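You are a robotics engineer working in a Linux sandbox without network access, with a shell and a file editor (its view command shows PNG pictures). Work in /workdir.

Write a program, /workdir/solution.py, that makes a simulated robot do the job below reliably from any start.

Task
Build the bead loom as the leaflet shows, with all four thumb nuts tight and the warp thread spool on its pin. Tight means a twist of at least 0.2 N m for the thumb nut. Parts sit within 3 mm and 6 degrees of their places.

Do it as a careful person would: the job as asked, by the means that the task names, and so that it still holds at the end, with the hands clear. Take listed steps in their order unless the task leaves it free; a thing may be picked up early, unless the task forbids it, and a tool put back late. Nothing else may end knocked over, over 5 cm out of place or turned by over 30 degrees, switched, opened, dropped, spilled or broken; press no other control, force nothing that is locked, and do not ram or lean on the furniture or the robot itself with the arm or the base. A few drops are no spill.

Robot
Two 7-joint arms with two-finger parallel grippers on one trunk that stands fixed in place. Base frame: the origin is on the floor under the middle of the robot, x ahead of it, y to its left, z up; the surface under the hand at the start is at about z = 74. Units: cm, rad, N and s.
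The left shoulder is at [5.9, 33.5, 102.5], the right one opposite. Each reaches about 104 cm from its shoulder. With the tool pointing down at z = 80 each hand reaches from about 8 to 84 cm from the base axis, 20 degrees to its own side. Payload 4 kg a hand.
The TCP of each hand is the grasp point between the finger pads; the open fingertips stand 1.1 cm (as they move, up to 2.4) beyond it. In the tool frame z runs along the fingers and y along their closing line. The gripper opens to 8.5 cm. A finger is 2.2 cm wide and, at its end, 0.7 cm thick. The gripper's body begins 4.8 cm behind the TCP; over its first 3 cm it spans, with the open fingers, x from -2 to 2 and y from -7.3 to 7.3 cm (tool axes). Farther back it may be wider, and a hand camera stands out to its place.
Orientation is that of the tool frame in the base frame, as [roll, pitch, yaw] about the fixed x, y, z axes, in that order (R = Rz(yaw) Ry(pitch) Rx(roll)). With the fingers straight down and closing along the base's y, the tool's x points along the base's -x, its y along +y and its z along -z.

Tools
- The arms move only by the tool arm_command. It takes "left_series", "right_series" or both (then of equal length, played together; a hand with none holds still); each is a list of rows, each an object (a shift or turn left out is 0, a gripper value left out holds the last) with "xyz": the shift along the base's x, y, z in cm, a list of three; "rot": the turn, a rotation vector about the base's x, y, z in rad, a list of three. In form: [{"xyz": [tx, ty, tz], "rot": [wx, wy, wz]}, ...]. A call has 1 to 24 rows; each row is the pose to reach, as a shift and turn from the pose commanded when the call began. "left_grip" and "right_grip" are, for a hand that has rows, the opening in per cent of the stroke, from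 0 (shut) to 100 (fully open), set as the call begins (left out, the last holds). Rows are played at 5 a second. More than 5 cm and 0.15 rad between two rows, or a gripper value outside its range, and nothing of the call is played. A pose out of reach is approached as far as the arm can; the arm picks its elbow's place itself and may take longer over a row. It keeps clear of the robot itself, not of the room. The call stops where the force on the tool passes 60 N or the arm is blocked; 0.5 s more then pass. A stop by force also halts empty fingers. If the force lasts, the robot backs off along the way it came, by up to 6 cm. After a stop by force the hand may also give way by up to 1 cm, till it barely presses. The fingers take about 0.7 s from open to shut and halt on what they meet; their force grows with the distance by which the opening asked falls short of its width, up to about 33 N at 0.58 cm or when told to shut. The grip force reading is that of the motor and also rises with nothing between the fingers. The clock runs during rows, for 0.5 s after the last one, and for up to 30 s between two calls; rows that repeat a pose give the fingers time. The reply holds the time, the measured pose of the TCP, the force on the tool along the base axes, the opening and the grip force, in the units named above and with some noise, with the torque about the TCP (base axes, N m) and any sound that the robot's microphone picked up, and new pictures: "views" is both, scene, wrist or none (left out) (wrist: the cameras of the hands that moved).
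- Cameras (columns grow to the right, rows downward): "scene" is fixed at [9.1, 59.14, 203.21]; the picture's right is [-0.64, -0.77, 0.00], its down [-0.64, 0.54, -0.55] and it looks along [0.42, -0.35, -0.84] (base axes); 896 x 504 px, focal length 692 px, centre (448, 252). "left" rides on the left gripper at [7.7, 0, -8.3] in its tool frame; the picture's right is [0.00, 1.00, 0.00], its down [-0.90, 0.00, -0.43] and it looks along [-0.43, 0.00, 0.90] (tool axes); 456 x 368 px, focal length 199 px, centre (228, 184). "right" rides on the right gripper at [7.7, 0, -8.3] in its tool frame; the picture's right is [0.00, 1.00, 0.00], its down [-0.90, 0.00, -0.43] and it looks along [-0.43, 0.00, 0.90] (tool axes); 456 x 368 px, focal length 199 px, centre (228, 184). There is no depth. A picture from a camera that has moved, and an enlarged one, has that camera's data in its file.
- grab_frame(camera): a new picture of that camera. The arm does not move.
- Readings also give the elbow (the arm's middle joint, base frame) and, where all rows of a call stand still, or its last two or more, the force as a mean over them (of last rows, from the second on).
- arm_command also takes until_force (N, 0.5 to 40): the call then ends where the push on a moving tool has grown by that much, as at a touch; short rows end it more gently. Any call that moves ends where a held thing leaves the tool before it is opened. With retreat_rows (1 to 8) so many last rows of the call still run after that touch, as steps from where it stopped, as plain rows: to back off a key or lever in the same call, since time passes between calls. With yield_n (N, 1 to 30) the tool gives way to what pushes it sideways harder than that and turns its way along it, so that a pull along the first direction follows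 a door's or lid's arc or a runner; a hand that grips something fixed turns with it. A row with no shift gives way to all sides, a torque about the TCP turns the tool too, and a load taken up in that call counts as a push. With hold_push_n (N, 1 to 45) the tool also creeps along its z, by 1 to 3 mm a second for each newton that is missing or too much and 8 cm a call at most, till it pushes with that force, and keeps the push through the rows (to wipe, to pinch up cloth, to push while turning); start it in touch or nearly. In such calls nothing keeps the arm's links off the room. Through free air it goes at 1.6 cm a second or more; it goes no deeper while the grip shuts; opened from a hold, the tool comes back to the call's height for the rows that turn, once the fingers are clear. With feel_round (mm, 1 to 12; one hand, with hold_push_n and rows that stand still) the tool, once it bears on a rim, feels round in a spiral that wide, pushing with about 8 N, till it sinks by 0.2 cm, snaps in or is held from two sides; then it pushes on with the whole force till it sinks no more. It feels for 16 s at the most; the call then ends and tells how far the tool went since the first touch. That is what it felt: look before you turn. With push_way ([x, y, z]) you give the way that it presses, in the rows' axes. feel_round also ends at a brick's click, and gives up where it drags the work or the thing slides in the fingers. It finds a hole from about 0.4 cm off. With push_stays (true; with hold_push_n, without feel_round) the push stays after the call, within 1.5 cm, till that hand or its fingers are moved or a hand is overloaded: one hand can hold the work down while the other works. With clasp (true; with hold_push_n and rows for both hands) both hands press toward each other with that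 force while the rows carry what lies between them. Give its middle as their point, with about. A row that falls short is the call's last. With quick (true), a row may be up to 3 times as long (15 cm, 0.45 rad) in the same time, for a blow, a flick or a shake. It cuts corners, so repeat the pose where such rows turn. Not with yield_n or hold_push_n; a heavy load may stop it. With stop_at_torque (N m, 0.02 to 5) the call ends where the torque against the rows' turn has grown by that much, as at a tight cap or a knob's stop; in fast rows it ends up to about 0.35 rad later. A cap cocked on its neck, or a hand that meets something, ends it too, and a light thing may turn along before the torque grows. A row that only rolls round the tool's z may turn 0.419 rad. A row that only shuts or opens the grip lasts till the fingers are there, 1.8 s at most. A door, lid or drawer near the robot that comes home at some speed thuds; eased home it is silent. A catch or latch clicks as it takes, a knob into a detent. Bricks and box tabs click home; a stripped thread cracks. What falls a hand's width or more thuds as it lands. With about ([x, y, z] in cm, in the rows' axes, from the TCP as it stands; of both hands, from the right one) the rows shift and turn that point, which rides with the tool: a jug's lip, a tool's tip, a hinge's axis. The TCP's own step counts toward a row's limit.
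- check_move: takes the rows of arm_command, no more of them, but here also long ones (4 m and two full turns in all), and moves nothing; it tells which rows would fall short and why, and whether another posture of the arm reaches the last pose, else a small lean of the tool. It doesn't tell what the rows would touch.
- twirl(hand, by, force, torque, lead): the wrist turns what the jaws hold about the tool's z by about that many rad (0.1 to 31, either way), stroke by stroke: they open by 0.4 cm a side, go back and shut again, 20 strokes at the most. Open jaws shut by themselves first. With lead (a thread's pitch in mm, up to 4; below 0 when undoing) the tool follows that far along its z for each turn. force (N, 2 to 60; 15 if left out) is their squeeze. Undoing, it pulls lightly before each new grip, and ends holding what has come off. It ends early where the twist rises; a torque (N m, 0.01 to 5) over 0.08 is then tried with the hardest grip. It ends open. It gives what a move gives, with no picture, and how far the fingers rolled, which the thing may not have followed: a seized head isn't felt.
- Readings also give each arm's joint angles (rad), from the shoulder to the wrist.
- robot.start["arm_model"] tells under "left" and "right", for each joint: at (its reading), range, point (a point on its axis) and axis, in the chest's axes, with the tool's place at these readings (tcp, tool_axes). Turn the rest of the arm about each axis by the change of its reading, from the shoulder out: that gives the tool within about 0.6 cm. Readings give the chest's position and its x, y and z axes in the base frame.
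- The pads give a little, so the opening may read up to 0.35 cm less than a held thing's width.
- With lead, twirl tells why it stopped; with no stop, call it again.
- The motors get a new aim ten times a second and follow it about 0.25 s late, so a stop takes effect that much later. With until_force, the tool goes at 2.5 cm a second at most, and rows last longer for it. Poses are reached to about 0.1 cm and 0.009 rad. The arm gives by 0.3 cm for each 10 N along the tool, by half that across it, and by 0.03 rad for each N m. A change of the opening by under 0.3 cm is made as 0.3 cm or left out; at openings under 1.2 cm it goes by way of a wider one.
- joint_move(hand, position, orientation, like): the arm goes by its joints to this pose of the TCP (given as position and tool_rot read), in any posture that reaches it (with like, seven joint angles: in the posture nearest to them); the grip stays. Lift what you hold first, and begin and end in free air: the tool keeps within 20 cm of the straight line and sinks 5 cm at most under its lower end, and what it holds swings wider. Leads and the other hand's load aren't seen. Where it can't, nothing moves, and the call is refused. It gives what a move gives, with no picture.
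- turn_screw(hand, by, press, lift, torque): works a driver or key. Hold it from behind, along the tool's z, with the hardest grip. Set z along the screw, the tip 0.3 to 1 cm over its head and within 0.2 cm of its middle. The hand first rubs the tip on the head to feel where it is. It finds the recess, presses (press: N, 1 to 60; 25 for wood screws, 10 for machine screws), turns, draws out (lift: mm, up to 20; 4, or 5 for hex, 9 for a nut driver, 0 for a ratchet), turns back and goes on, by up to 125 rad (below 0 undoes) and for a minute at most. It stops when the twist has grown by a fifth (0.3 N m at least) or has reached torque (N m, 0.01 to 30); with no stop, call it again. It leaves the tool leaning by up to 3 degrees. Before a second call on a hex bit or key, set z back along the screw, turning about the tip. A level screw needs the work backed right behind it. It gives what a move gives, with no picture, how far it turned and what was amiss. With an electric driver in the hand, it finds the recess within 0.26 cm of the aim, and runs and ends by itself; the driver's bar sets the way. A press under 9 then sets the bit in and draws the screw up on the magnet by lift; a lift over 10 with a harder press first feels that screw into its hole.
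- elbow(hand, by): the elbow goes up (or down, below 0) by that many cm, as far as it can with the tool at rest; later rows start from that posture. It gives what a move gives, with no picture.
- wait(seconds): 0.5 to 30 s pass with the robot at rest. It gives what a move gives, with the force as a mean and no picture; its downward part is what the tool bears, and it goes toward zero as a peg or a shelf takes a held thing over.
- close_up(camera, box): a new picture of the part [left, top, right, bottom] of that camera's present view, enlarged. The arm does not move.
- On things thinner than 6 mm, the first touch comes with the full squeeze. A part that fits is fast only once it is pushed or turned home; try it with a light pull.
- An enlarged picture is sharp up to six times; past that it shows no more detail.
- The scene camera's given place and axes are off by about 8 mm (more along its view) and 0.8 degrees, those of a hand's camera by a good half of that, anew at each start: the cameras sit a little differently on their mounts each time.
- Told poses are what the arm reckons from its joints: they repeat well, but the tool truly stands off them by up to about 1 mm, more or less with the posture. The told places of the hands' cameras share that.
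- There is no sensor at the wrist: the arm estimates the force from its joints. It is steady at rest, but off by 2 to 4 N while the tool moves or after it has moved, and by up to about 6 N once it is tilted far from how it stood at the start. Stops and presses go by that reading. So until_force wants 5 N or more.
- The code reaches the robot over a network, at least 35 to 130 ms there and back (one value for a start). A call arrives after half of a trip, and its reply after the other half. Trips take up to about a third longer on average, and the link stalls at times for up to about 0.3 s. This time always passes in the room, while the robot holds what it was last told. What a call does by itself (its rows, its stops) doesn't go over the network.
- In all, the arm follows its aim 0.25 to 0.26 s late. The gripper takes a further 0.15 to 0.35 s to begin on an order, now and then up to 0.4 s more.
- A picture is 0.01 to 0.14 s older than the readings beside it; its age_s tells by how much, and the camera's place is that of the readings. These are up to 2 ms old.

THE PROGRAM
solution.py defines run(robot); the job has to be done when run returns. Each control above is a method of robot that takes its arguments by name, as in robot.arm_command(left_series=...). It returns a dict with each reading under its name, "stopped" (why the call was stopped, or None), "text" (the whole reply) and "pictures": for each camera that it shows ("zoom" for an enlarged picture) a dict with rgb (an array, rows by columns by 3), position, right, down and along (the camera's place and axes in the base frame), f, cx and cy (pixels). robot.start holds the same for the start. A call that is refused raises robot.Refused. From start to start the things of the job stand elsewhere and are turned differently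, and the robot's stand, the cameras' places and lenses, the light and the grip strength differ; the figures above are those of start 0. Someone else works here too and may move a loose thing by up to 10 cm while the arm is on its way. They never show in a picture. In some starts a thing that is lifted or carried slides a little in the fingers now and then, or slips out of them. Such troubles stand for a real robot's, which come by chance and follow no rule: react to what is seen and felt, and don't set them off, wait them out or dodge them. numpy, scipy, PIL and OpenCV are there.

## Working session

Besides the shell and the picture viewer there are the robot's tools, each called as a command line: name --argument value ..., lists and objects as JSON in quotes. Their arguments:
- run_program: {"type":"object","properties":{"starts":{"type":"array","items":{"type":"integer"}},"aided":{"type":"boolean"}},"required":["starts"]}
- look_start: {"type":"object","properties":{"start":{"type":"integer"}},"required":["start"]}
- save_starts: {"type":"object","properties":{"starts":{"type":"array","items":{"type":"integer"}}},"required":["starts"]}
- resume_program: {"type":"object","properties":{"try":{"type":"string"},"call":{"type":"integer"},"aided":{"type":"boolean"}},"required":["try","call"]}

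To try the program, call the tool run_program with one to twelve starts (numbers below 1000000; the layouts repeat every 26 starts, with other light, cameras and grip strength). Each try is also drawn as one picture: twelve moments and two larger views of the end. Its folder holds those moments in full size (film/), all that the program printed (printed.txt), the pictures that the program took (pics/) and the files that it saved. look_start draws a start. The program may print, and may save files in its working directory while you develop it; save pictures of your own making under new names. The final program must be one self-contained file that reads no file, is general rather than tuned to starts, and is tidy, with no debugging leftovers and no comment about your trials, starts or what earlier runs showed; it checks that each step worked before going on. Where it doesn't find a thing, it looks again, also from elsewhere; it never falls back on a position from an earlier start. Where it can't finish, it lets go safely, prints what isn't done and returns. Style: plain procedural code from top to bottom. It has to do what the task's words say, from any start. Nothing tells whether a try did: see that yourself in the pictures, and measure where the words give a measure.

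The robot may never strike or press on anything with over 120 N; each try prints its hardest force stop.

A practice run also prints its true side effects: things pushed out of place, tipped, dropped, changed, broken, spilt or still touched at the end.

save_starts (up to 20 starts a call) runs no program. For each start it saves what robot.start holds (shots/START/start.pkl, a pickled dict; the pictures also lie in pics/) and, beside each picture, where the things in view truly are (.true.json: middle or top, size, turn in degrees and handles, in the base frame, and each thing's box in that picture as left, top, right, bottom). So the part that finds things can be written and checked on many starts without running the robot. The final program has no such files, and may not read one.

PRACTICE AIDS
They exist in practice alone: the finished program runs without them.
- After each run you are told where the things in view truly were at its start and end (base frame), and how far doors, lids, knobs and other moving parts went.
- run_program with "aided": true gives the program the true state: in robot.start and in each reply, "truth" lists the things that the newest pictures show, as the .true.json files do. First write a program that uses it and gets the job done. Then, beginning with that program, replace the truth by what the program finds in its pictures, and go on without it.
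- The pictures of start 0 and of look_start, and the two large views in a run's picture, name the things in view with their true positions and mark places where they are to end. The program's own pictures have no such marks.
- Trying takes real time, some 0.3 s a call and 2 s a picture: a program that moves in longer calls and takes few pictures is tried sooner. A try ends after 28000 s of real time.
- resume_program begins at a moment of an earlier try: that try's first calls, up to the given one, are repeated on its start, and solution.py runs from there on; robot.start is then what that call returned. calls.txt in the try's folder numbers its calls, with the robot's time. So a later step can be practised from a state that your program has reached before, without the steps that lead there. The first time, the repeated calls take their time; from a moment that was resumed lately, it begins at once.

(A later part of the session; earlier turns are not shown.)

```bash
cd /workdir && cat src/a_shapes.py src/b_vision.py
```

```text
"""Builds the bead loom: sides, rollers, bridges, top rails, thumb nuts, spool.

Lengths are in cm and angles in rad. A pose is a 4 x 4 matrix in the robot's base frame.
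The parts are found by fitting their outlines to the pictures of the hand cameras.
"""
from functools import lru_cache
from itertools import product

import cv2
import numpy as np
from scipy import ndimage
from scipy.linalg import block_diag
from scipy.spatial.transform import Rotation

# ---------------------------------------------------------------- poses

UP = np.array([0.0, 0.0, 1.0])


def make_pose(position=(0, 0, 0), turn=(0, 0, 0)):
    """A pose from a position and a rotation vector."""
    pose = np.eye(4)
    pose[:3, :3] = Rotation.from_rotvec(np.array(turn, float)).as_matrix()
    pose[:3, 3] = position
    return pose


def inverse(pose):
    return np.linalg.inv(pose)


def apply(pose, points):
    return np.asarray(points, float) @ pose[:3, :3].T + pose[:3, 3]


def turn_of(pose):
    return Rotation.from_matrix(pose[:3, :3]).as_rotvec()


def yaw_of(pose):
    return np.arctan2(pose[1, 0], pose[0, 0])


def shifted(pose, shift):
    return make_pose(shift) @ pose


def norm(vector):
    return np.linalg.norm(vector, axis=-1)


def wrap(angle, period=2 * np.pi):
    return (angle + period / 2) % period - period / 2


# ---------------------------------------------------------------- shapes

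GREY, TEAL, YELLOW, BROWN, RED, HAND = range(6)


def prism(first, second, colour):
    """The convex solid between two rings of corners: its faces, and points on its edges.

    An edge point holds its place, the edge's direction, the normals of the two faces that meet there, and the colour.
    """
    first, second = np.array(first, float), np.array(second, float)
    corners, count = np.vstack([first, second]), len(first)
    centre = corners.mean(0)
    cap = np.cross(first[1] - first[0], first[2] - first[1])
    normals = np.vstack([np.cross(np.roll(first, -1, 0) - first, second - first), cap, cap])
    anchors = np.vstack([first, first[0], second[0]])
    normals *= (np.sign(((anchors - centre) * normals).sum(1)) / norm(normals))[:, None]
    starts = np.vstack([first, first, second])
    spans = np.vstack([second, np.roll(first, -1, 0), np.roll(second, -1, 0)]) - starts
    faces = np.c_[np.tile(normals[:count], (3, 1)),
                  np.vstack([np.roll(normals[:count], 1, 0), normals[count:].repeat(count, 0)])]
    steps = np.maximum(np.round(norm(spans) / 0.3), 1).astype(int)
    edge = np.arange(3 * count).repeat(steps)
    share = (np.arange(len(edge)) - (np.cumsum(steps) - steps)[edge] + 0.5) / steps[edge]
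    edges = np.c_[starts[edge] + share[:, None] * spans[edge], (spans / norm(spans)[:, None])[edge], faces[edge],
                  np.full(len(edge), colour)]
    return {"normals": normals, "offsets": (normals * anchors).sum(1), "corners": corners, "colour": colour,
            "centre": centre, "radius": norm(corners - centre).max(), "edges": edges}


def block(xs, ys, zs, colour):
    ring = [(xs[0], ys[0]), (xs[1], ys[0]), (xs[1], ys[1]), (xs[0], ys[1])]
    return prism([(x, y, zs[0]) for x, y in ring], [(x, y, zs[1]) for x, y in ring], colour)


def post(x, y, zs, radii, colour, count=24):
    """An upright cone or cylinder."""
    angles = np.arange(count) * 2 * np.pi / count
    return prism(*[[(x + r * np.cos(a), y + r * np.sin(a), z) for a in angles] for z, r in zip(zs, radii)], colour)


def shaft(xs, radii, colour, count=24):
    """A cone or cylinder along the x axis."""
    angles = (np.arange(count) + 0.5) * 2 * np.pi / count
    return prism(*[[(x, r * np.cos(a), r * np.sin(a)) for a in angles] for x, r in zip(xs, radii)], colour)


def rim(x, y, z, radius, colour, facing=1):
    """Points round the mouth of an upright hole, in the form of a solid's edge points."""
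    angles = np.arange(20) * np.pi / 10
    return [np.r_[x + radius * np.cos(a), y + radius * np.sin(a), z, -np.sin(a), np.cos(a), 0,
                  0, 0, facing, -np.cos(a), -np.sin(a), 0, colour] for a in angles]


def make_shape(solids, rims=()):
    edges = np.vstack([solid["edges"] for solid in solids])
    rims = np.array(rims, float).reshape(-1, edges.shape[1])
    corners = np.vstack([solid["corners"] for solid in solids])
    centre = (corners.min(0) + corners.max(0)) / 2
    return {"solids": solids, "edges": np.vstack([edges, rims]), "corners": corners, "centre": centre,
            "radius": norm(corners - centre).max(), "is_rim": np.arange(len(edges) + len(rims)) >= len(edges)}


# The loom's frame: the origin is on the table amid the studs, x runs along the base, away from the pin.
STUD = 4.5
BASE_TOP = 1.8
STUD_TOP = 7.8
PIN_X = -18.0
PIN_TOP = 6.0
BRIDGE_X = 9.2
ROLLER_X = 12.5
STUDS = [(x, y) for y in (-STUD, STUD) for x in (-STUD, STUD)]

# A part's frame: x runs along it, the origin is amid its underside (on the axis of a roller).
SHAPES = {
    "base": make_shape(
        [block((-21.1, 15.4), (-6.6, 6.6), (0.35, 1.75), BROWN),
         post(PIN_X, 0, (1.75, 5.5), (0.6, 0.6), YELLOW), post(PIN_X, 0, (5.5, PIN_TOP), (0.6, 0.42), YELLOW)]
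        + [post(x, y, (1.75, STUD_TOP), (0.3, 0.3), GREY, 12) for x, y in STUDS]),
    "stud": make_shape([post(0, 0, (0, STUD_TOP), (0.3, 0.3), GREY, 12)]),
    "side": make_shape(
        [block((-14.5, 14.5), (-0.8, 0.8), (0, 2.75), YELLOW), block((-8.4, 8.4), (-0.8, 0.8), (2.75, 4), YELLOW)]
        + [block((s * a, s * b), (-0.8, 0.8), (2.75, z), YELLOW)
           for s in (-1, 1) for a, b, z in ((10.0, 12.0, 4), (12.0, 13.0, 3.12), (13.0, 14.5, 4))],
        [point for x in (-STUD, STUD) for point in rim(x, 0, 4, 0.35, YELLOW) + rim(x, 0, 0, 0.35, YELLOW, -1)]),
    "rail": make_shape(
        [block((-14.5, 14.5), (-0.8, 0.8), (0, 1.2), TEAL)],
        [point for x in (-STUD, STUD) for point in rim(x, 0, 1.2, 0.35, TEAL) + rim(x, 0, 0, 0.35, TEAL, -1)]),
    "roller": make_shape(
        [shaft((-3.5, 3.5), (1.2, 1.2), YELLOW), shaft((-5.6, 5.6), (0.4, 0.4), GREY, 8)]
        + [shaft((s * 5.6, s * 6.9), (1.28, 1.28), TEAL) for s in (-1, 1)]),
    "bridge": make_shape(
        [block((-5.3, 5.3), (-0.7, 0.7), (0.05, 1.1), BROWN), block((-3.5, 3.5), (-0.7, 0.7), (1.1, 2.8), BROWN),
         block((-3.2, 3.2), (-0.3, 0.3), (2.8, 3.4), GREY)]),
    "nut": make_shape(
        [post(0, 0, (0, 0.55), (0.85, 0.85), YELLOW), post(0, 0, (0.55, 1.5), (1.27, 1.27), YELLOW),
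         post(0, 0, (1.5, 1.6), (1.27, 1.2), YELLOW)]),
    "spool": make_shape(
        [post(0, 0, (0, 0.75), (1.85, 1.55), YELLOW), post(0, 0, (0.75, 4.1), (1.56, 1.6), RED),
         post(0, 0, (4.1, 4.6), (1.6, 1.05), RED), post(0, 0, (4.6, 5.0), (1.04, 1.04), YELLOW)]),
    # Its origin is amid the lower edge of the sheet, and x points to its back.
    "leaflet": make_shape([prism(*[[(0, y, 0), (15.3, y, 26.6), (19.7, y, 0)] for y in (-21, 21)], GREY)]),
}


def make_thing(kind, pose, lie=0):
    """lie is the angle by which the thing has fallen over, about its own x axis."""
    return {"kind": kind, "shape": SHAPES[kind], "pose": pose, "lie": lie}


def joined(things):
    """These things as one, in the frame of the first."""
    frame = inverse(things[0]["pose"])
    return dict(things[0], shape=make_shape([prism(*np.split(apply(frame @ thing["pose"], solid["corners"]), 2), solid["colour"])
                                             for thing in things for solid in thing["shape"]["solids"]]))


def centre_of(thing):
    return apply(thing["pose"], thing["shape"]["centre"])


def without(things, *left_out):
    return [thing for thing in things if not any(thing is other for other in left_out)]


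def tip_reach(width):
    """How far the fingertips stand beyond the TCP at this opening."""
    return 2.39 - 5.7 + np.sqrt(5.7 ** 2 - (width / 2 - 0.65) ** 2)


@lru_cache(maxsize=None)
def hand_shape(width):
    """The fingers, the gripper's body, its camera and the wrist, in the tool frame."""
    half, tip = width / 2, tip_reach(width)

    def section(x, inner, outer, z, side):
        return [(-x, side * inner, z), (x, side * inner, z), (x, side * outer, z), (-x, side * outer, z)]

    solids = [block((-2, 2), (-4, 4), (-7.8, -5.2), HAND), post(0, 0, (-30, -7.8), (4.6, 3.9), HAND, 12),
              block((-5.8, -3), (-1.8, 1.8), (-12.5, -7), HAND), block((6, 10.5), (-1.8, 1.8), (-12, -7.2), HAND)]
    for s in (-1, 1):
        solids += [prism(section(0.7, half, half + 0.75, tip, s), section(1.1, half, half + 0.8, tip - 0.5, s), HAND),
                   prism(section(1.1, half, half + 0.8, tip - 0.5, s), section(1.1, half, half + 1.5, tip - 1.8, s), HAND),
                   prism(section(1.1, half, half + 1.5, tip - 1.8, s), section(1.2, half, half + 1.6, tip - 3.8, s), HAND),
                   prism(section(1.95, half + 0.3, half + 3.1, tip - 3.8, s),
                         section(1.95, 0.7, 6.1 + 0.14 * width, -7.5, s), HAND)]
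    return make_shape(solids)


def hand_at(tool, width):
    return {"kind": "hand", "shape": hand_shape(round(float(width), 1)), "pose": tool}


# ---------------------------------------------------------------- pictures

HANDS = ("left", "right")
CAMERA_TILT = 0.4452
NOMINAL_MOUNT = make_pose((7.68, 0, -8.285), (0, -CAMERA_TILT, 0)) @ make_pose(turn=(0, 0, np.pi / 2))

ON_TABLE = (2, 2, 0, 0, 0, 0.3)  # how far a thing may be off along and about the x, y and z axes
ANY_WAY = (1.5, 1.5, 1.5, 0.4, 0.3, 0.3)

world = {}  # all that is known of the table, the things on it and the hands


def colour_cast(pictures):
    """Gains that make the grey table grey, from whole pictures of one camera."""
    pixels = np.vstack([cv2.blur(p["rgb"], (3, 3))[:200:2, ::2].reshape(-1, 3) for p in pictures]).astype(float)
    pixels = pixels[(pixels.min(1) > 60) & (pixels.max(1) < 248)]
    tints = np.log(pixels / pixels[:, 1:2])
    tint = np.zeros(3)
    for reach in (0.3, 0.15, 0.08, 0.05):
        near = norm(tints - tint) < reach
        if near.any():
            tint = np.median(tints[near], 0)
    return np.exp(-tint)


def colour_classes(rgb, gains):
    """The colour class of each pixel, by its hue and saturation."""
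    smooth = cv2.GaussianBlur(rgb.astype(np.float32), (0, 0), 0.7)
    clipped = np.clip((smooth.min(2, keepdims=True) - 225) / 25, 0, 1)
    red, green, blue = np.moveaxis(smooth * (gains + (1 - gains) * clipped), 2, 0)
    hue = np.degrees(np.arctan2(green - blue, red - green))
    strength = np.hypot(green - blue, red - green) / (smooth.max(2) + 25)
    light = smooth.mean(2)
    dark = light / np.percentile(light, 85)
    glint = (dark > 1.04) & (light > 1.12 * cv2.medianBlur(light.astype(np.uint8), 81))  # brass under a lamp
    classes = np.where(glint, YELLOW, np.where(dark < 0.4, HAND, GREY)).astype(np.uint8)
    classes[(np.abs(hue) > 140) & (strength > 0.14)] = TEAL
    classes[(hue > 35.5) & (hue < 115) & (strength > 0.13)] = YELLOW
    classes[(hue > 0) & (hue <= 35.5) & (strength > np.where(dark < 0.55, 0.06, 0.09))] = BROWN
    classes[(hue > -50) & (hue <= 4) & (strength > 0.3)] = RED
    return classes


def make_view(hand, picture, width):
    """A picture of a hand's camera, with the place of the tool at that moment."""
    camera = np.eye(4)
    axes = np.stack([picture["right"], picture["down"], picture["along"]], 1)
    camera[:3, :3] = Rotation.from_matrix(axes).as_matrix()
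    camera[:3, 3] = picture["position"]
    rgb = np.asarray(picture["rgb"])
    return {"hand": hand, "tool": camera @ inverse(NOMINAL_MOUNT), "f": picture["f"],
            "centre": np.array([picture["cx"], picture["cy"]]), "rgb": rgb.astype(np.float32),
            "classes": colour_classes(rgb, world["gains"][hand]), "width": width, "carried": []}


def camera_of(view):
    return view["tool"] @ world["mount"][view["hand"]]


def to_pixels(view, local):
    """Pixels of points that are given in the camera's frame."""
    return view["centre"] + view["f"] * local[..., :2] / np.maximum(local[..., 2:], 0.5)


def rays_through(view, pixels):
    return np.c_[(pixels - view["centre"]) / view["f"], np.ones(len(pixels))] @ camera_of(view)[:3, :3].T


def sample(image, pixels, mode=cv2.INTER_LINEAR):
    pixels = (pixels - 0.5).astype(np.float32)
    return cv2.remap(image, pixels[..., 0], pixels[..., 1], mode, borderMode=cv2.BORDER_REPLICATE)


def in_picture(view, pixels, margin):
    height, width = view["classes"].shape
    return ((pixels > margin) & (pixels < np.array([width, height]) - margin)).all(-1)


def first_hits(origin, rays, things):
    """For each ray, where it first meets one of the things (in ray lengths), and the colour there."""
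    depth, colour = np.full(len(rays), np.inf), np.full(len(rays), -1)
    lengths = norm(rays)
    for thing in things:
        start, ways = apply(inverse(thing["pose"]), origin), rays @ thing["pose"][:3, :3]

        def passing(ball):
            to_centre = ball["centre"] - start
            return np.nonzero(to_centre @ to_centre - (ways @ to_centre / lengths) ** 2 < ball["radius"] ** 2)[0]

        for solid in thing["shape"]["solids"] if len(passing(thing["shape"])) else ():
            near = passing(solid)
            if len(near) == 0:
                continue
            slope = ways[near] @ solid["normals"].T
            slope[np.abs(slope) < 1e-9] = 1e-9
            cross = (solid["offsets"] - solid["normals"] @ start) / slope
            enter, leave = np.where(slope < 0, cross, -np.inf).max(1), np.where(slope > 0, cross, np.inf).min(1)
            hit = (enter < leave) & (enter > 0) & (enter < depth[near])
            depth[near[hit]], colour[near[hit]] = enter[hit], solid["colour"]
    return depth, colour


def foreground(view):
    """The hand, and what it carried, as they show in its own camera's view."""
    hand = hand_at(view["tool"], view["width"])
    solids = hand["shape"]["solids"]
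    return [dict(hand, shape=dict(hand["shape"], solids=solids[:1] + solids[4:]))] + view["carried"]


# ---------------------------------------------------------------- fitting outlines

def outline(view, thing, others):
    """The points of a thing's outline that should show in the view, with their outward normals in pixels."""
    camera = camera_of(view)
    to_camera = inverse(camera) @ thing["pose"]
    edges, is_rim = thing["shape"]["edges"], thing["shape"]["is_rim"]
    to_eye = inverse(to_camera)[:3, 3] - edges[:, :3]
    facing = (edges[:, 6:9] * to_eye).sum(1) / norm(to_eye), (edges[:, 9:12] * to_eye).sum(1)
    local = apply(to_camera, edges[:, :3])
    keep = np.where(is_rim, facing[0] > 0.3, (facing[0] > 0) != (facing[1] > 0))
    keep &= (edges[:, 12] != GREY) & (local[:, 2] > 2) & in_picture(view, to_pixels(view, local), 4)
    edges, is_rim, local = edges[keep], is_rim[keep], local[keep]
    pixels, own = to_pixels(view, local), edges[:, 12]
    along = to_pixels(view, apply(to_camera, edges[:, :3] + 0.01 * edges[:, 3:6])) - pixels
    normal = along[:, ::-1] * (1, -1) / (norm(along)[:, None] + 1e-12)
    outward = edges[:, 9:12] + edges[:, 6:9] * ~is_rim[:, None]
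    outward = to_pixels(view, apply(to_camera, edges[:, :3] + 0.01 * outward)) - pixels
    normal *= np.sign((normal * outward).sum(1))[:, None]
    scene = [thing] + foreground(view) + without(others, thing)
    depth, outer = first_hits(camera[:3, 3], rays_through(view, pixels + 3 * normal), scene)
    inner = first_hits(camera[:3, 3], rays_through(view, pixels - 2 * normal), scene)[1]
    keep = (norm(along) * local[:, 2] / view["f"] > 0.003) & (inner == own)
    keep &= np.where(is_rim, outer == own, (outer != own) & (depth > local[:, 2] - 0.3))
    return {"points": edges[keep, :3], "pixels": pixels[keep], "normal": normal[keep], "colour": own[keep],
            "is_rim": is_rim[keep], "scale": view["f"] / local[keep, 2]}


def match_edges(view, line, reach):
    """Seeks the edge across each outline point, up to reach (cm) away. Gives its offset in pixels, or nan."""
    if len(line["points"]) == 0:
        return np.zeros(0)
    span = np.maximum(reach * line["scale"], 2.5)
    step = np.maximum(span / 20, 0.5)
    offsets = np.arange(-28, 29) * step[:, None]
    pixels = line["pixels"][:, None] + offsets[..., None] * line["normal"][:, None]
    rgb = sample(view["rgb"], pixels)
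    own = (sample(view["classes"], pixels, cv2.INTER_NEAREST) == line["colour"][:, None]).astype(float)
    light = rgb.max(2)
    middle = np.arange(8, 49)
    inside = np.max([own[:, middle - k] for k in (2, 4, 6)], 0) * 0.5 + (own[:, middle - 4] + own[:, middle - 7]) / 4
    outside = 1 - (own[:, middle + 4] + own[:, middle + 5] + own[:, middle + 7]) / 3
    darker = light[:, middle + 3] < 0.75 * light[:, middle - 3]
    outside = np.where(line["is_rim"][:, None], np.maximum(outside, darker), outside)
    change = norm(rgb[:, 2:] - rgb[:, :-2]) / np.sqrt(light[:, 1:-1] + 30)
    change = np.pad(change, ((0, 0), (1, 1)))
    peak = (change[:, middle] >= change[:, middle - 1]) & (change[:, middle] > change[:, middle + 1])
    valid = peak & (inside > 0.7) & (outside > 0.6) & (change[:, middle] > 0.4) & in_picture(view, pixels[:, middle], 2)
    valid &= np.abs(offsets[:, middle]) <= span[:, None]
    score = valid * change[:, middle] * inside * outside / (1 + (offsets[:, middle] / span[:, None]) ** 2)
    rows, best = np.arange(len(score)), middle[score.argmax(1)]
    before, top, after = (change[rows, best + k] for k in (-1, 0, 1))
    found = offsets[rows, best] + step * np.clip(0.5 * (before - after) / (before - 2 * top + after - 1e-9), -0.5, 0.5)
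    return np.where(valid.any(1), found, np.nan)


def edge_terms(view, thing, line, target):
    """Distances (pixels) from outline points to their edges, and their slopes by the thing's and the camera's pose."""
    to_camera = inverse(camera_of(view)) @ thing["pose"]
    local = apply(to_camera, line["points"])
    pixels, normal = to_pixels(view, local), line["normal"]
    slope = np.c_[normal * view["f"], -(normal * (pixels - view["centre"])).sum(1)] / local[:, 2:]
    own = slope @ to_camera[:3, :3]
    return (((target - pixels) * normal).sum(1), np.c_[own, np.cross(line["points"], own)],
            -np.c_[slope, np.cross(local, slope)])


def fit(views, things, freedom, others=(), reaches=(1.2, 0.6, 0.3, 0.15), mount_freedom=None):
    """Moves the things so that their outlines meet the edges in the views.

    freedom tells how far each may be off along and about its own axes, or the base frame's if it is ON_TABLE.
    With mount_freedom, the camera's place on the hand is fitted along with them.
    Each thing gets "support", the share of its outline that each view shows, and "spread", how sure its pose is.
    """
    scene = list(things) + without(others, *things)
    hand = views[0]["hand"]
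    priors = [inverse(thing["pose"]) for thing in things] + [inverse(world["mount"][hand])]
    limits = np.r_[np.tile(freedom, len(things)), mount_freedom if mount_freedom is not None else np.zeros(6)]
    axes = block_diag(*[thing["pose"][:3, :3] if freedom is ON_TABLE else np.eye(3) for thing in things for _ in (0, 1)],
                      np.eye(6))
    stiffness = axes.T @ np.diag(1 / np.maximum(limits, 1e-4) ** 2) @ axes
    for reach in reaches:
        matches = []
        for number, view in enumerate(views):
            for index, thing in enumerate(things):
                line = outline(view, thing, scene)
                found = match_edges(view, line, reach)
                matches.append((number, index, line, line["pixels"] + found[:, None] * line["normal"]))
        for softness in (1, 0.5, 0.33, 0.25):
            drifts = [prior @ pose for prior, pose in zip(priors, [t["pose"] for t in things] + [world["mount"][hand]])]
            matrix = stiffness.copy()
            vector = -stiffness @ np.concatenate([np.r_[drift[:3, 3], turn_of(drift)] for drift in drifts])
            tally = np.zeros((len(things), 2, len(views)))
            for number, index, line, target in matches:
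                miss, by_thing, by_camera = edge_terms(views[number], things[index], line, target)
                found = np.isfinite(miss)
                miss = np.nan_to_num(miss)
                noise = np.hypot(1.0, 0.07 * line["scale"])
                weight = found / noise ** 2 / (1 + (miss / np.maximum(softness * reach * line["scale"], 0.7)) ** 2) ** 2
                slopes = np.c_[by_thing, by_camera]
                slots = np.r_[6 * index:6 * index + 6, len(limits) - 6:len(limits)]
                matrix[np.ix_(slots, slots)] += slopes.T @ (slopes * weight[:, None])
                vector[slots] += slopes.T @ (weight * miss)
                tally[index, :, number] = (found & (np.abs(miss) < 1 + 0.1 * line["scale"])).sum(), len(miss)
            steps = np.linalg.solve(matrix, vector).reshape(-1, 6)
            for thing, step in zip(things, steps):
                thing["pose"] = thing["pose"] @ make_pose(step[:3], step[3:])
            if mount_freedom is not None:
                world["mount"][hand] = world["mount"][hand] @ make_pose(steps[-1, :3], steps[-1, 3:])
    spreads = np.sqrt(np.diag(np.linalg.inv(matrix))).reshape(-1, 6)
    for thing, (met, expected), spread in zip(things, tally, spreads):
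        thing.update(support=met / (expected + 3), spread=spread)
```

```bash
cd /workdir && cat src/c_find.py
```

```text
# ---------------------------------------------------------------- finding things

CELL = 0.25
GRID = np.stack(np.meshgrid(np.arange(15, 115, CELL), np.arange(-75, 80, CELL), indexing="ij"), -1)
SLICE = 0.9  # things are sought by their cross-section this high over the table
COUNTS = {"side": 2, "rail": 2, "roller": 2, "bridge": 2, "spool": 1, "nut": 4}
LEAST_SCORE = {"base": 0.4, "side": 0.68, "rail": 0.68, "roller": 0.6, "bridge": 0.5, "spool": 0.35, "nut": 0.55}


# The angles at which a part can come to rest on the table: upright, aslant, lying, upside down.
LIES = {"side": (0, np.pi / 2), "rail": (0, np.pi / 2), "roller": (0,), "bridge": (0, np.pi / 2),
        "spool": (0, 1.63, np.pi), "nut": (0, 0.92, np.pi / 2, np.pi)}
ROUND = ("nut", "spool", "stud")


def resting(kind, lie=0):
    """The pose of a part that rests on the table at this angle, with its middle over the origin."""
    pose = make_pose(turn=(lie, 0, 0))
    foot = 0 if kind == "base" else apply(pose, SHAPES[kind]["corners"])[:, 2].min()
    return shifted(pose, np.r_[-apply(pose, SHAPES[kind]["centre"])[:2], world["table"] - foot])


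def turn_period(kind, lie):
    """After what turn on the table the part looks the same again."""
    if lie in (0, np.pi):
        return 2 * np.pi / 24 if kind in ROUND else np.pi
    return 2 * np.pi


def covered(view, things):
    """The pixels of the view that these things take up."""
    mask = np.zeros(view["classes"].shape, np.uint8)
    for thing in things:
        to_camera = inverse(camera_of(view)) @ thing["pose"]
        for solid in thing["shape"]["solids"]:
            local = apply(to_camera, solid["corners"])
            if local[:, 2].max() > 1:
                cv2.fillConvexPoly(mask, cv2.convexHull(to_pixels(view, local).astype(np.int32)), 1)
    return cv2.dilate(mask, np.ones((5, 5)))


def colour_shares(views, known, height=SLICE):
    """For each colour, a map of the table: the share of the views that show it there. Known things are left out."""
    points = np.dstack([GRID, np.full(GRID.shape[:2], world["table"] + height)])
    sums = np.zeros((HAND, *GRID.shape[:2]), np.float32)
    for view in views:
        local = apply(inverse(camera_of(view)), points)
        pixels = to_pixels(view, local)
        classes = np.where(covered(view, known + foreground(view)), HAND, view["classes"]).astype(np.uint8)
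        classes = sample(classes, pixels, cv2.INTER_NEAREST)
        weight = (in_picture(view, pixels, 1) & (local[..., 2] > 2)) * (40 / norm(local)) ** 3
        for colour in range(HAND):
            sums[colour] += weight * (classes == colour)
    return sums / (sums.sum(0) + 0.03)


def likely_poses(shares, kind, lie, count):
    """The poses at which the part's cross-section best suits the colour maps."""
    shape, rest = SHAPES[kind], resting(kind, lie)
    half = int((shape["radius"] + 2) / CELL)
    flat = np.stack(np.meshgrid(*[np.arange(-half, half + 1) * CELL] * 2, indexing="ij"), -1)
    points = np.dstack([flat, np.full(flat.shape[:2], world["table"] + SLICE)])
    yaws = np.arange(0, turn_period(kind, lie) - 0.01, np.pi / (int(3 * shape["radius"]) + 6))
    scores = []
    for yaw in yaws:
        local = apply(inverse(make_pose(turn=yaw * UP) @ rest), points)
        section = np.full(flat.shape[:2], GREY)
        for solid in shape["solids"]:
            section[(local @ solid["normals"].T <= solid["offsets"]).all(-1)] = solid["colour"]
        gaps = cv2.distanceTransform((section == GREY).astype(np.uint8), cv2.DIST_L2, 3) * CELL
        ring = (gaps > 0.6) & (gaps < 1.7)
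        colours = [colour for colour in np.unique(section) if colour != GREY]
        scores.append(np.mean([cv2.filter2D(shares[c], -1, (section == c) / (section == c).sum() - ring / ring.sum())
                               for c in colours], 0))
    best, turns = np.max(scores, 0), np.argmax(scores, 0)
    peaks = np.argwhere((best == cv2.dilate(best, np.ones((7, 7)))) & (best > 0.12) & world["top"])
    peaks = sorted(map(tuple, peaks), key=lambda peak: -best[peak])[:count]
    return [make_pose((*GRID[peak], 0), yaws[turns[peak]] * UP) @ rest for peak in peaks]


def colour_match(views, thing, others):
    """The share of the thing's visible parts that show their proper colour, or None if it is out of sight."""
    solids = [solid for solid in thing["shape"]["solids"] if solid["colour"] != GREY]
    points = apply(thing["pose"], np.vstack([0.7 * solid["edges"][::3, :3] + 0.3 * solid["centre"] for solid in solids]))
    tally = np.zeros((HAND + 1, 2))
    for view in views:
        camera = camera_of(view)
        local = apply(inverse(camera), points)
        pixels, rays = to_pixels(view, local), points - camera[:3, 3]
        depth, colour = first_hits(camera[:3, 3], rays, [thing])
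        screen = first_hits(camera[:3, 3], rays, without(others, thing) + foreground(view))[0]
        seen = in_picture(view, pixels, 2) & (local[:, 2] > 2) & (depth < screen) & (colour > GREY)
        agrees = sample(view["classes"], pixels[None], cv2.INTER_NEAREST)[0] == colour
        np.add.at(tally, colour[seen], np.c_[agrees, np.ones(len(seen))][seen])
    tally = tally[tally[:, 1] > 8]
    return (tally[:, 0] / tally[:, 1]).mean() if len(tally) else None


def best_views(views, thing, count=4):
    """The views that show the thing from nearest by and most of it."""
    def worth(view):
        local = apply(inverse(camera_of(view)) @ thing["pose"], thing["shape"]["edges"][::20, :3])
        return np.mean((in_picture(view, to_pixels(view, local), 4) & (local[:, 2] > 2)) / norm(local))

    return sorted(views, key=worth, reverse=True)[:count]


def confirm(views, thing, others, freedom=ON_TABLE, reaches=(1.2, 0.6, 0.3, 0.15)):
    """Fits one thing to the views. Gives how well the better half of them bears it out, from 0 to 1."""
    views, thing["score"] = best_views(views, thing), 0
    if not views:
        return 0
    fit(views, [thing], freedom, others, reaches)
    scores = [support * (colour_match([view], thing, others) or 0) ** 0.5 for view, support in zip(views, thing["support"])]
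    thing["score"] = np.mean(sorted(scores)[len(scores) // 2:])
    return thing["score"]


def find_loom(views, loom, known):
    """The base with all that is on it, wherever it stands and the right way round; or None."""
    poses = likely_poses(colour_shares(views, known, 1.5), "base", 0, 2)
    poses += [pose @ make_pose(SHAPES["base"]["centre"] * (2, 0, 0), np.pi * UP) for pose in poses]
    guesses = [dict(loom, pose=pose) for pose in poses]
    guesses = [guess for guess in guesses if confirm(views, guess, known, reaches=(2.0, 1.2, 0.6, 0.3)) > 0.25]
    return max(guesses, key=lambda guess: guess["score"] * colour_match(views, guess, known), default=None)


def is_plausible(part, known):
    return part["score"] > LEAST_SCORE[part["kind"]] and all(gap(part, thing) > -0.3 for thing in known)


def find_part(views, kind, known, lies):
    """A part of this kind that rests on the table at one of these angles and isn't known yet, or None."""
    shares = colour_shares(views, known)
    guesses = [make_thing(kind, pose, lie) for lie in lies for pose in likely_poses(shares, kind, lie, 4)]
    guesses = [guess for guess in guesses if confirm(views, guess, known) and is_plausible(guess, known)]
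    return max(guesses, key=lambda guess: guess["score"], default=None)


def best_lie(views, part, known):
    """The part as it most likely rests at about its place, or None."""
    kind = part["kind"]
    guesses = [make_thing(kind, make_pose(centre_of(part) * (1, 1, 0), (yaw_of(part["pose"]) + turn) * UP) @ resting(kind, lie), lie)
               for lie in LIES[kind] for turn in np.arange(0, turn_period(kind, lie) - 0.01, np.pi / (6 if kind in ROUND else 1))]
    for guess in guesses:
        confirm(views, guess, known)
    print('   lies', kind, {round(lie, 2): round(float(max(g['score'] for g in guesses if g['lie'] == lie)), 2) for lie in LIES[kind]})  #D
    return max([guess for guess in guesses if is_plausible(guess, known)], key=lambda guess: guess["score"], default=None)


def stray_blobs(views, kind, known):
    """The largest clusters of points that show the part's colours from all sides, with no known thing to account for it."""
    colours = [solid["colour"] for solid in SHAPES[kind]["solids"] if solid["colour"] != GREY]
    heights = world["table"] + np.arange(0.5, 13, 0.5)
    points = np.stack(np.broadcast_arrays(GRID[::2, ::2, :1], GRID[::2, ::2, 1:], heights), -1)
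    seen, shown, new = np.zeros((3, *points.shape[:3]))
    for view in views:
        camera, classes = camera_of(view), view["classes"][::2, ::2]
        rays = rays_through(view, 2 * np.argwhere(classes >= 0)[:, ::-1] + 0.5)
        depth, expected = first_hits(camera[:3, 3], rays, known + foreground(view))
        ground = camera[:3, 3] + rays * (camera[2, 3] - world["table"]) / np.maximum(-rays[:, 2:], 1e-3)
        is_own = np.isin(classes.ravel(), colours)
        is_new = is_own & np.where(expected < 0, world["top"][cell_of(ground)], (expected != GREY) & (expected != classes.ravel()))
        local = apply(inverse(camera), points)
        pixels = to_pixels(view, local)
        ray = np.ravel_multi_index((pixels[..., 1].astype(int) // 2, pixels[..., 0].astype(int) // 2), classes.shape, "clip")
        in_sight = in_picture(view, pixels, 1) & (local[..., 2] > 2) & (local[..., 2] < depth[ray])
        seen += in_sight
        shown += in_sight & is_own[ray]
        new += in_sight & is_new[ray]
    solid = (seen >= 3) & (shown >= 0.8 * seen) & (new >= 0.4 * seen) & world["top"][::2, ::2, None]
    labels = ndimage.label(ndimage.binary_dilation(solid, iterations=3))[0] * solid
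    sizes = np.bincount(labels[solid], minlength=1)
    return [points[labels == label] for label in np.argsort(-sizes)[:3] if sizes[label] >= 10]


def find_stray(views, kind, known):
    """A part of this kind that has come to lie on or against other things, at any angle; or None."""
    shape, guesses = SHAPES[kind], []
    for points in stray_blobs(views, kind, known):
        middle = points.mean(0)
        if kind in ROUND:
            places = [(middle, (lie, 0, yaw)) for lie in np.linspace(0, np.pi, 5)
                      for yaw in np.arange(0, 6.28, np.pi / 4 if 0 < lie < np.pi else 7)]
        else:
            axis = np.linalg.svd(points - middle, full_matrices=False)[2][0]
            along, half = (points - middle) @ axis, shape["corners"][:, 0].max()
            places = [(middle + shift * axis, (lie, -np.arcsin(axis[2]), np.arctan2(axis[1], axis[0])))
                      for shift in {round(along.min() + half), round(along.max() - half)}
                      for lie in np.arange(0, 6.28, 7 if kind == "roller" else np.pi / 4)]
        guesses += [make_thing(kind, make_pose(centre, Rotation.from_euler("xyz", angles).as_rotvec()) @ make_pose(-shape["centre"]))
                    for centre, angles in places]
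    for guess in guesses:
        confirm(views, guess, known, ANY_WAY, (1.2, 1.2, 0.6, 0.3, 0.15))
    print('   strays', kind, [(centre_of(g).round(1), round(float(g['score']), 2), round(float(min(gap(g, t) for t in known)), 2)) for g in sorted(guesses, key=lambda g: -g['score'])[:3]])  #D
    part = max([guess for guess in guesses if is_plausible(guess, known)], key=lambda guess: guess["score"], default=None)
    if part is not None:
        if kind in ROUND:  # turn it about its own axis till its x is level
            part["pose"] = part["pose"] @ make_pose(turn=np.arctan2(-part["pose"][2, 0], part["pose"][2, 1]) * UP)
        part["lie"] = np.arctan2(part["pose"][2, 1], part["pose"][2, 2])
    return part


def is_stray(part):
    return part["lie"] not in LIES[part["kind"]]


def find_leaflet(views, known):
    """The leaflet, by the two dark pictures at the foot of its white sheet, or None."""
    def patch(across, up):
        return np.array([(0.5 * h, w, 0.866 * h) for w in across for h in up])

    ink = np.vstack([patch(np.linspace(-18.6, -1.5, 10), (2.2, 5, 7.9)), patch((8, 10, 12, 14), (4.5, 6.5))])
    paper = np.vstack([patch(np.linspace(-19, 19, 14), [0.9]), patch(np.linspace(-19, -11, 4), [9.3]),
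                       patch((-20, 0, 1.5, 19), (3, 5, 7))])
    best, score = np.array([85.0, 5.0, 0.0]), 0
    for spans, counts in (((30, 35, 0.45), (61, 71, 9)), ((1.5, 1.5, 0.1), (11, 11, 11))):
        tries = best + np.stack(np.meshgrid(*[np.linspace(-s, s, n) for s, n in zip(spans, counts)]), -1).reshape(-1, 3)
        marks = np.vstack([ink, paper])
        flat = (tries[:, 0] + 1j * tries[:, 1])[:, None] + np.exp(1j * tries[:, 2:]) * (marks[:, 0] + 1j * marks[:, 1])
        points = np.dstack([flat.real, flat.imag, np.broadcast_to(world["table"] + marks[:, 2], flat.shape)])
        inked, seen = np.zeros((2, *flat.shape), np.float32)
        for view in views:
            local = apply(inverse(camera_of(view)), points)
            pixels = to_pixels(view, local)
            shade = view["rgb"].mean(2) < 0.6 * np.percentile(view["rgb"].mean(2), 85)
            shade = np.where(covered(view, known + foreground(view)), -1, shade)
            shade = shade[pixels[..., 1].astype(int).clip(0, len(shade) - 1),
                          pixels[..., 0].astype(int).clip(0, shade.shape[1] - 1)]
            shows = in_picture(view, pixels, 1) & (local[..., 2] > 2) & (shade >= 0)
            inked += shows * shade
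            seen += shows
        scores = (inked / (seen + 0.5))[:, :len(ink)].mean(1) - ((inked + 0.5) / (seen + 0.5))[:, len(ink):].mean(1)
        best, score = tries[scores.argmax()], scores.max()
    print('leaflet', round(float(score), 2))  #D
    return make_thing("leaflet", make_pose((*best[:2], world["table"]), best[2] * UP)) if score > 0.2 else None


def table_top(views, base):
    """The cells of the map that belong to the table: the grey rectangle round the base."""
    def stretch(marks, cell):
        marks = cv2.morphologyEx(marks.astype(np.uint8), cv2.MORPH_CLOSE, np.ones((int(7 / CELL) | 1, 1))).ravel()
        runs = np.cumsum(np.diff(marks, prepend=0) != 0)
        return runs == runs[cell]

    grey = colour_shares(views, [], 0)[GREY] > 0.6
    grey[norm(GRID - centre_of(base)[:2]) < 16] = True
    row, column = cell_of(centre_of(base))
    deep = stretch(grey[:, np.abs(GRID[0, :, 1] - centre_of(base)[1]) < 40].mean(1) > 0.3, row)
    return np.outer(deep, stretch(grey[deep][:int(25 / CELL)].mean(0) > 0.15, column))


def cell_of(points):
    cells = np.round((np.asarray(points)[..., :2] - GRID[0, 0]) / CELL).astype(int).clip(0, np.array(GRID.shape[:2]) - 1)
    return cells[..., 0], cells[..., 1]


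def gap(first, second, limit=3.0):
    """The distance between two things (below 0 where they overlap), or limit if it is more."""
    if norm(centre_of(first) - centre_of(second)) > first["shape"]["radius"] + second["shape"]["radius"] + limit:
        return limit
    least = limit
    for one, other in ((first, second), (second, first)):
        points = np.vstack([one["shape"]["edges"][:, :3], [solid["centre"] for solid in one["shape"]["solids"]]])
        points = apply(inverse(other["pose"]) @ one["pose"], points)
        points = points[norm(points - other["shape"]["centre"]) < other["shape"]["radius"] + limit]
        for solid in other["shape"]["solids"] if len(points) else ():
            near = points[norm(points - solid["centre"]) < solid["radius"] + least]
            if len(near):
                least = min(least, (near @ solid["normals"].T - solid["offsets"]).max(1).min())
    return least


def calibrate(views, things, reaches):
    """Fits the things and each camera's place on its hand together."""
    for hand in HANDS:
        own = [view for view in views if view["hand"] == hand]
        if own:
            fit(own, things, ON_TABLE, reaches=reaches, mount_freedom=(0.6, 0.6, 0.6, 0.012, 0.012, 0.012))
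```

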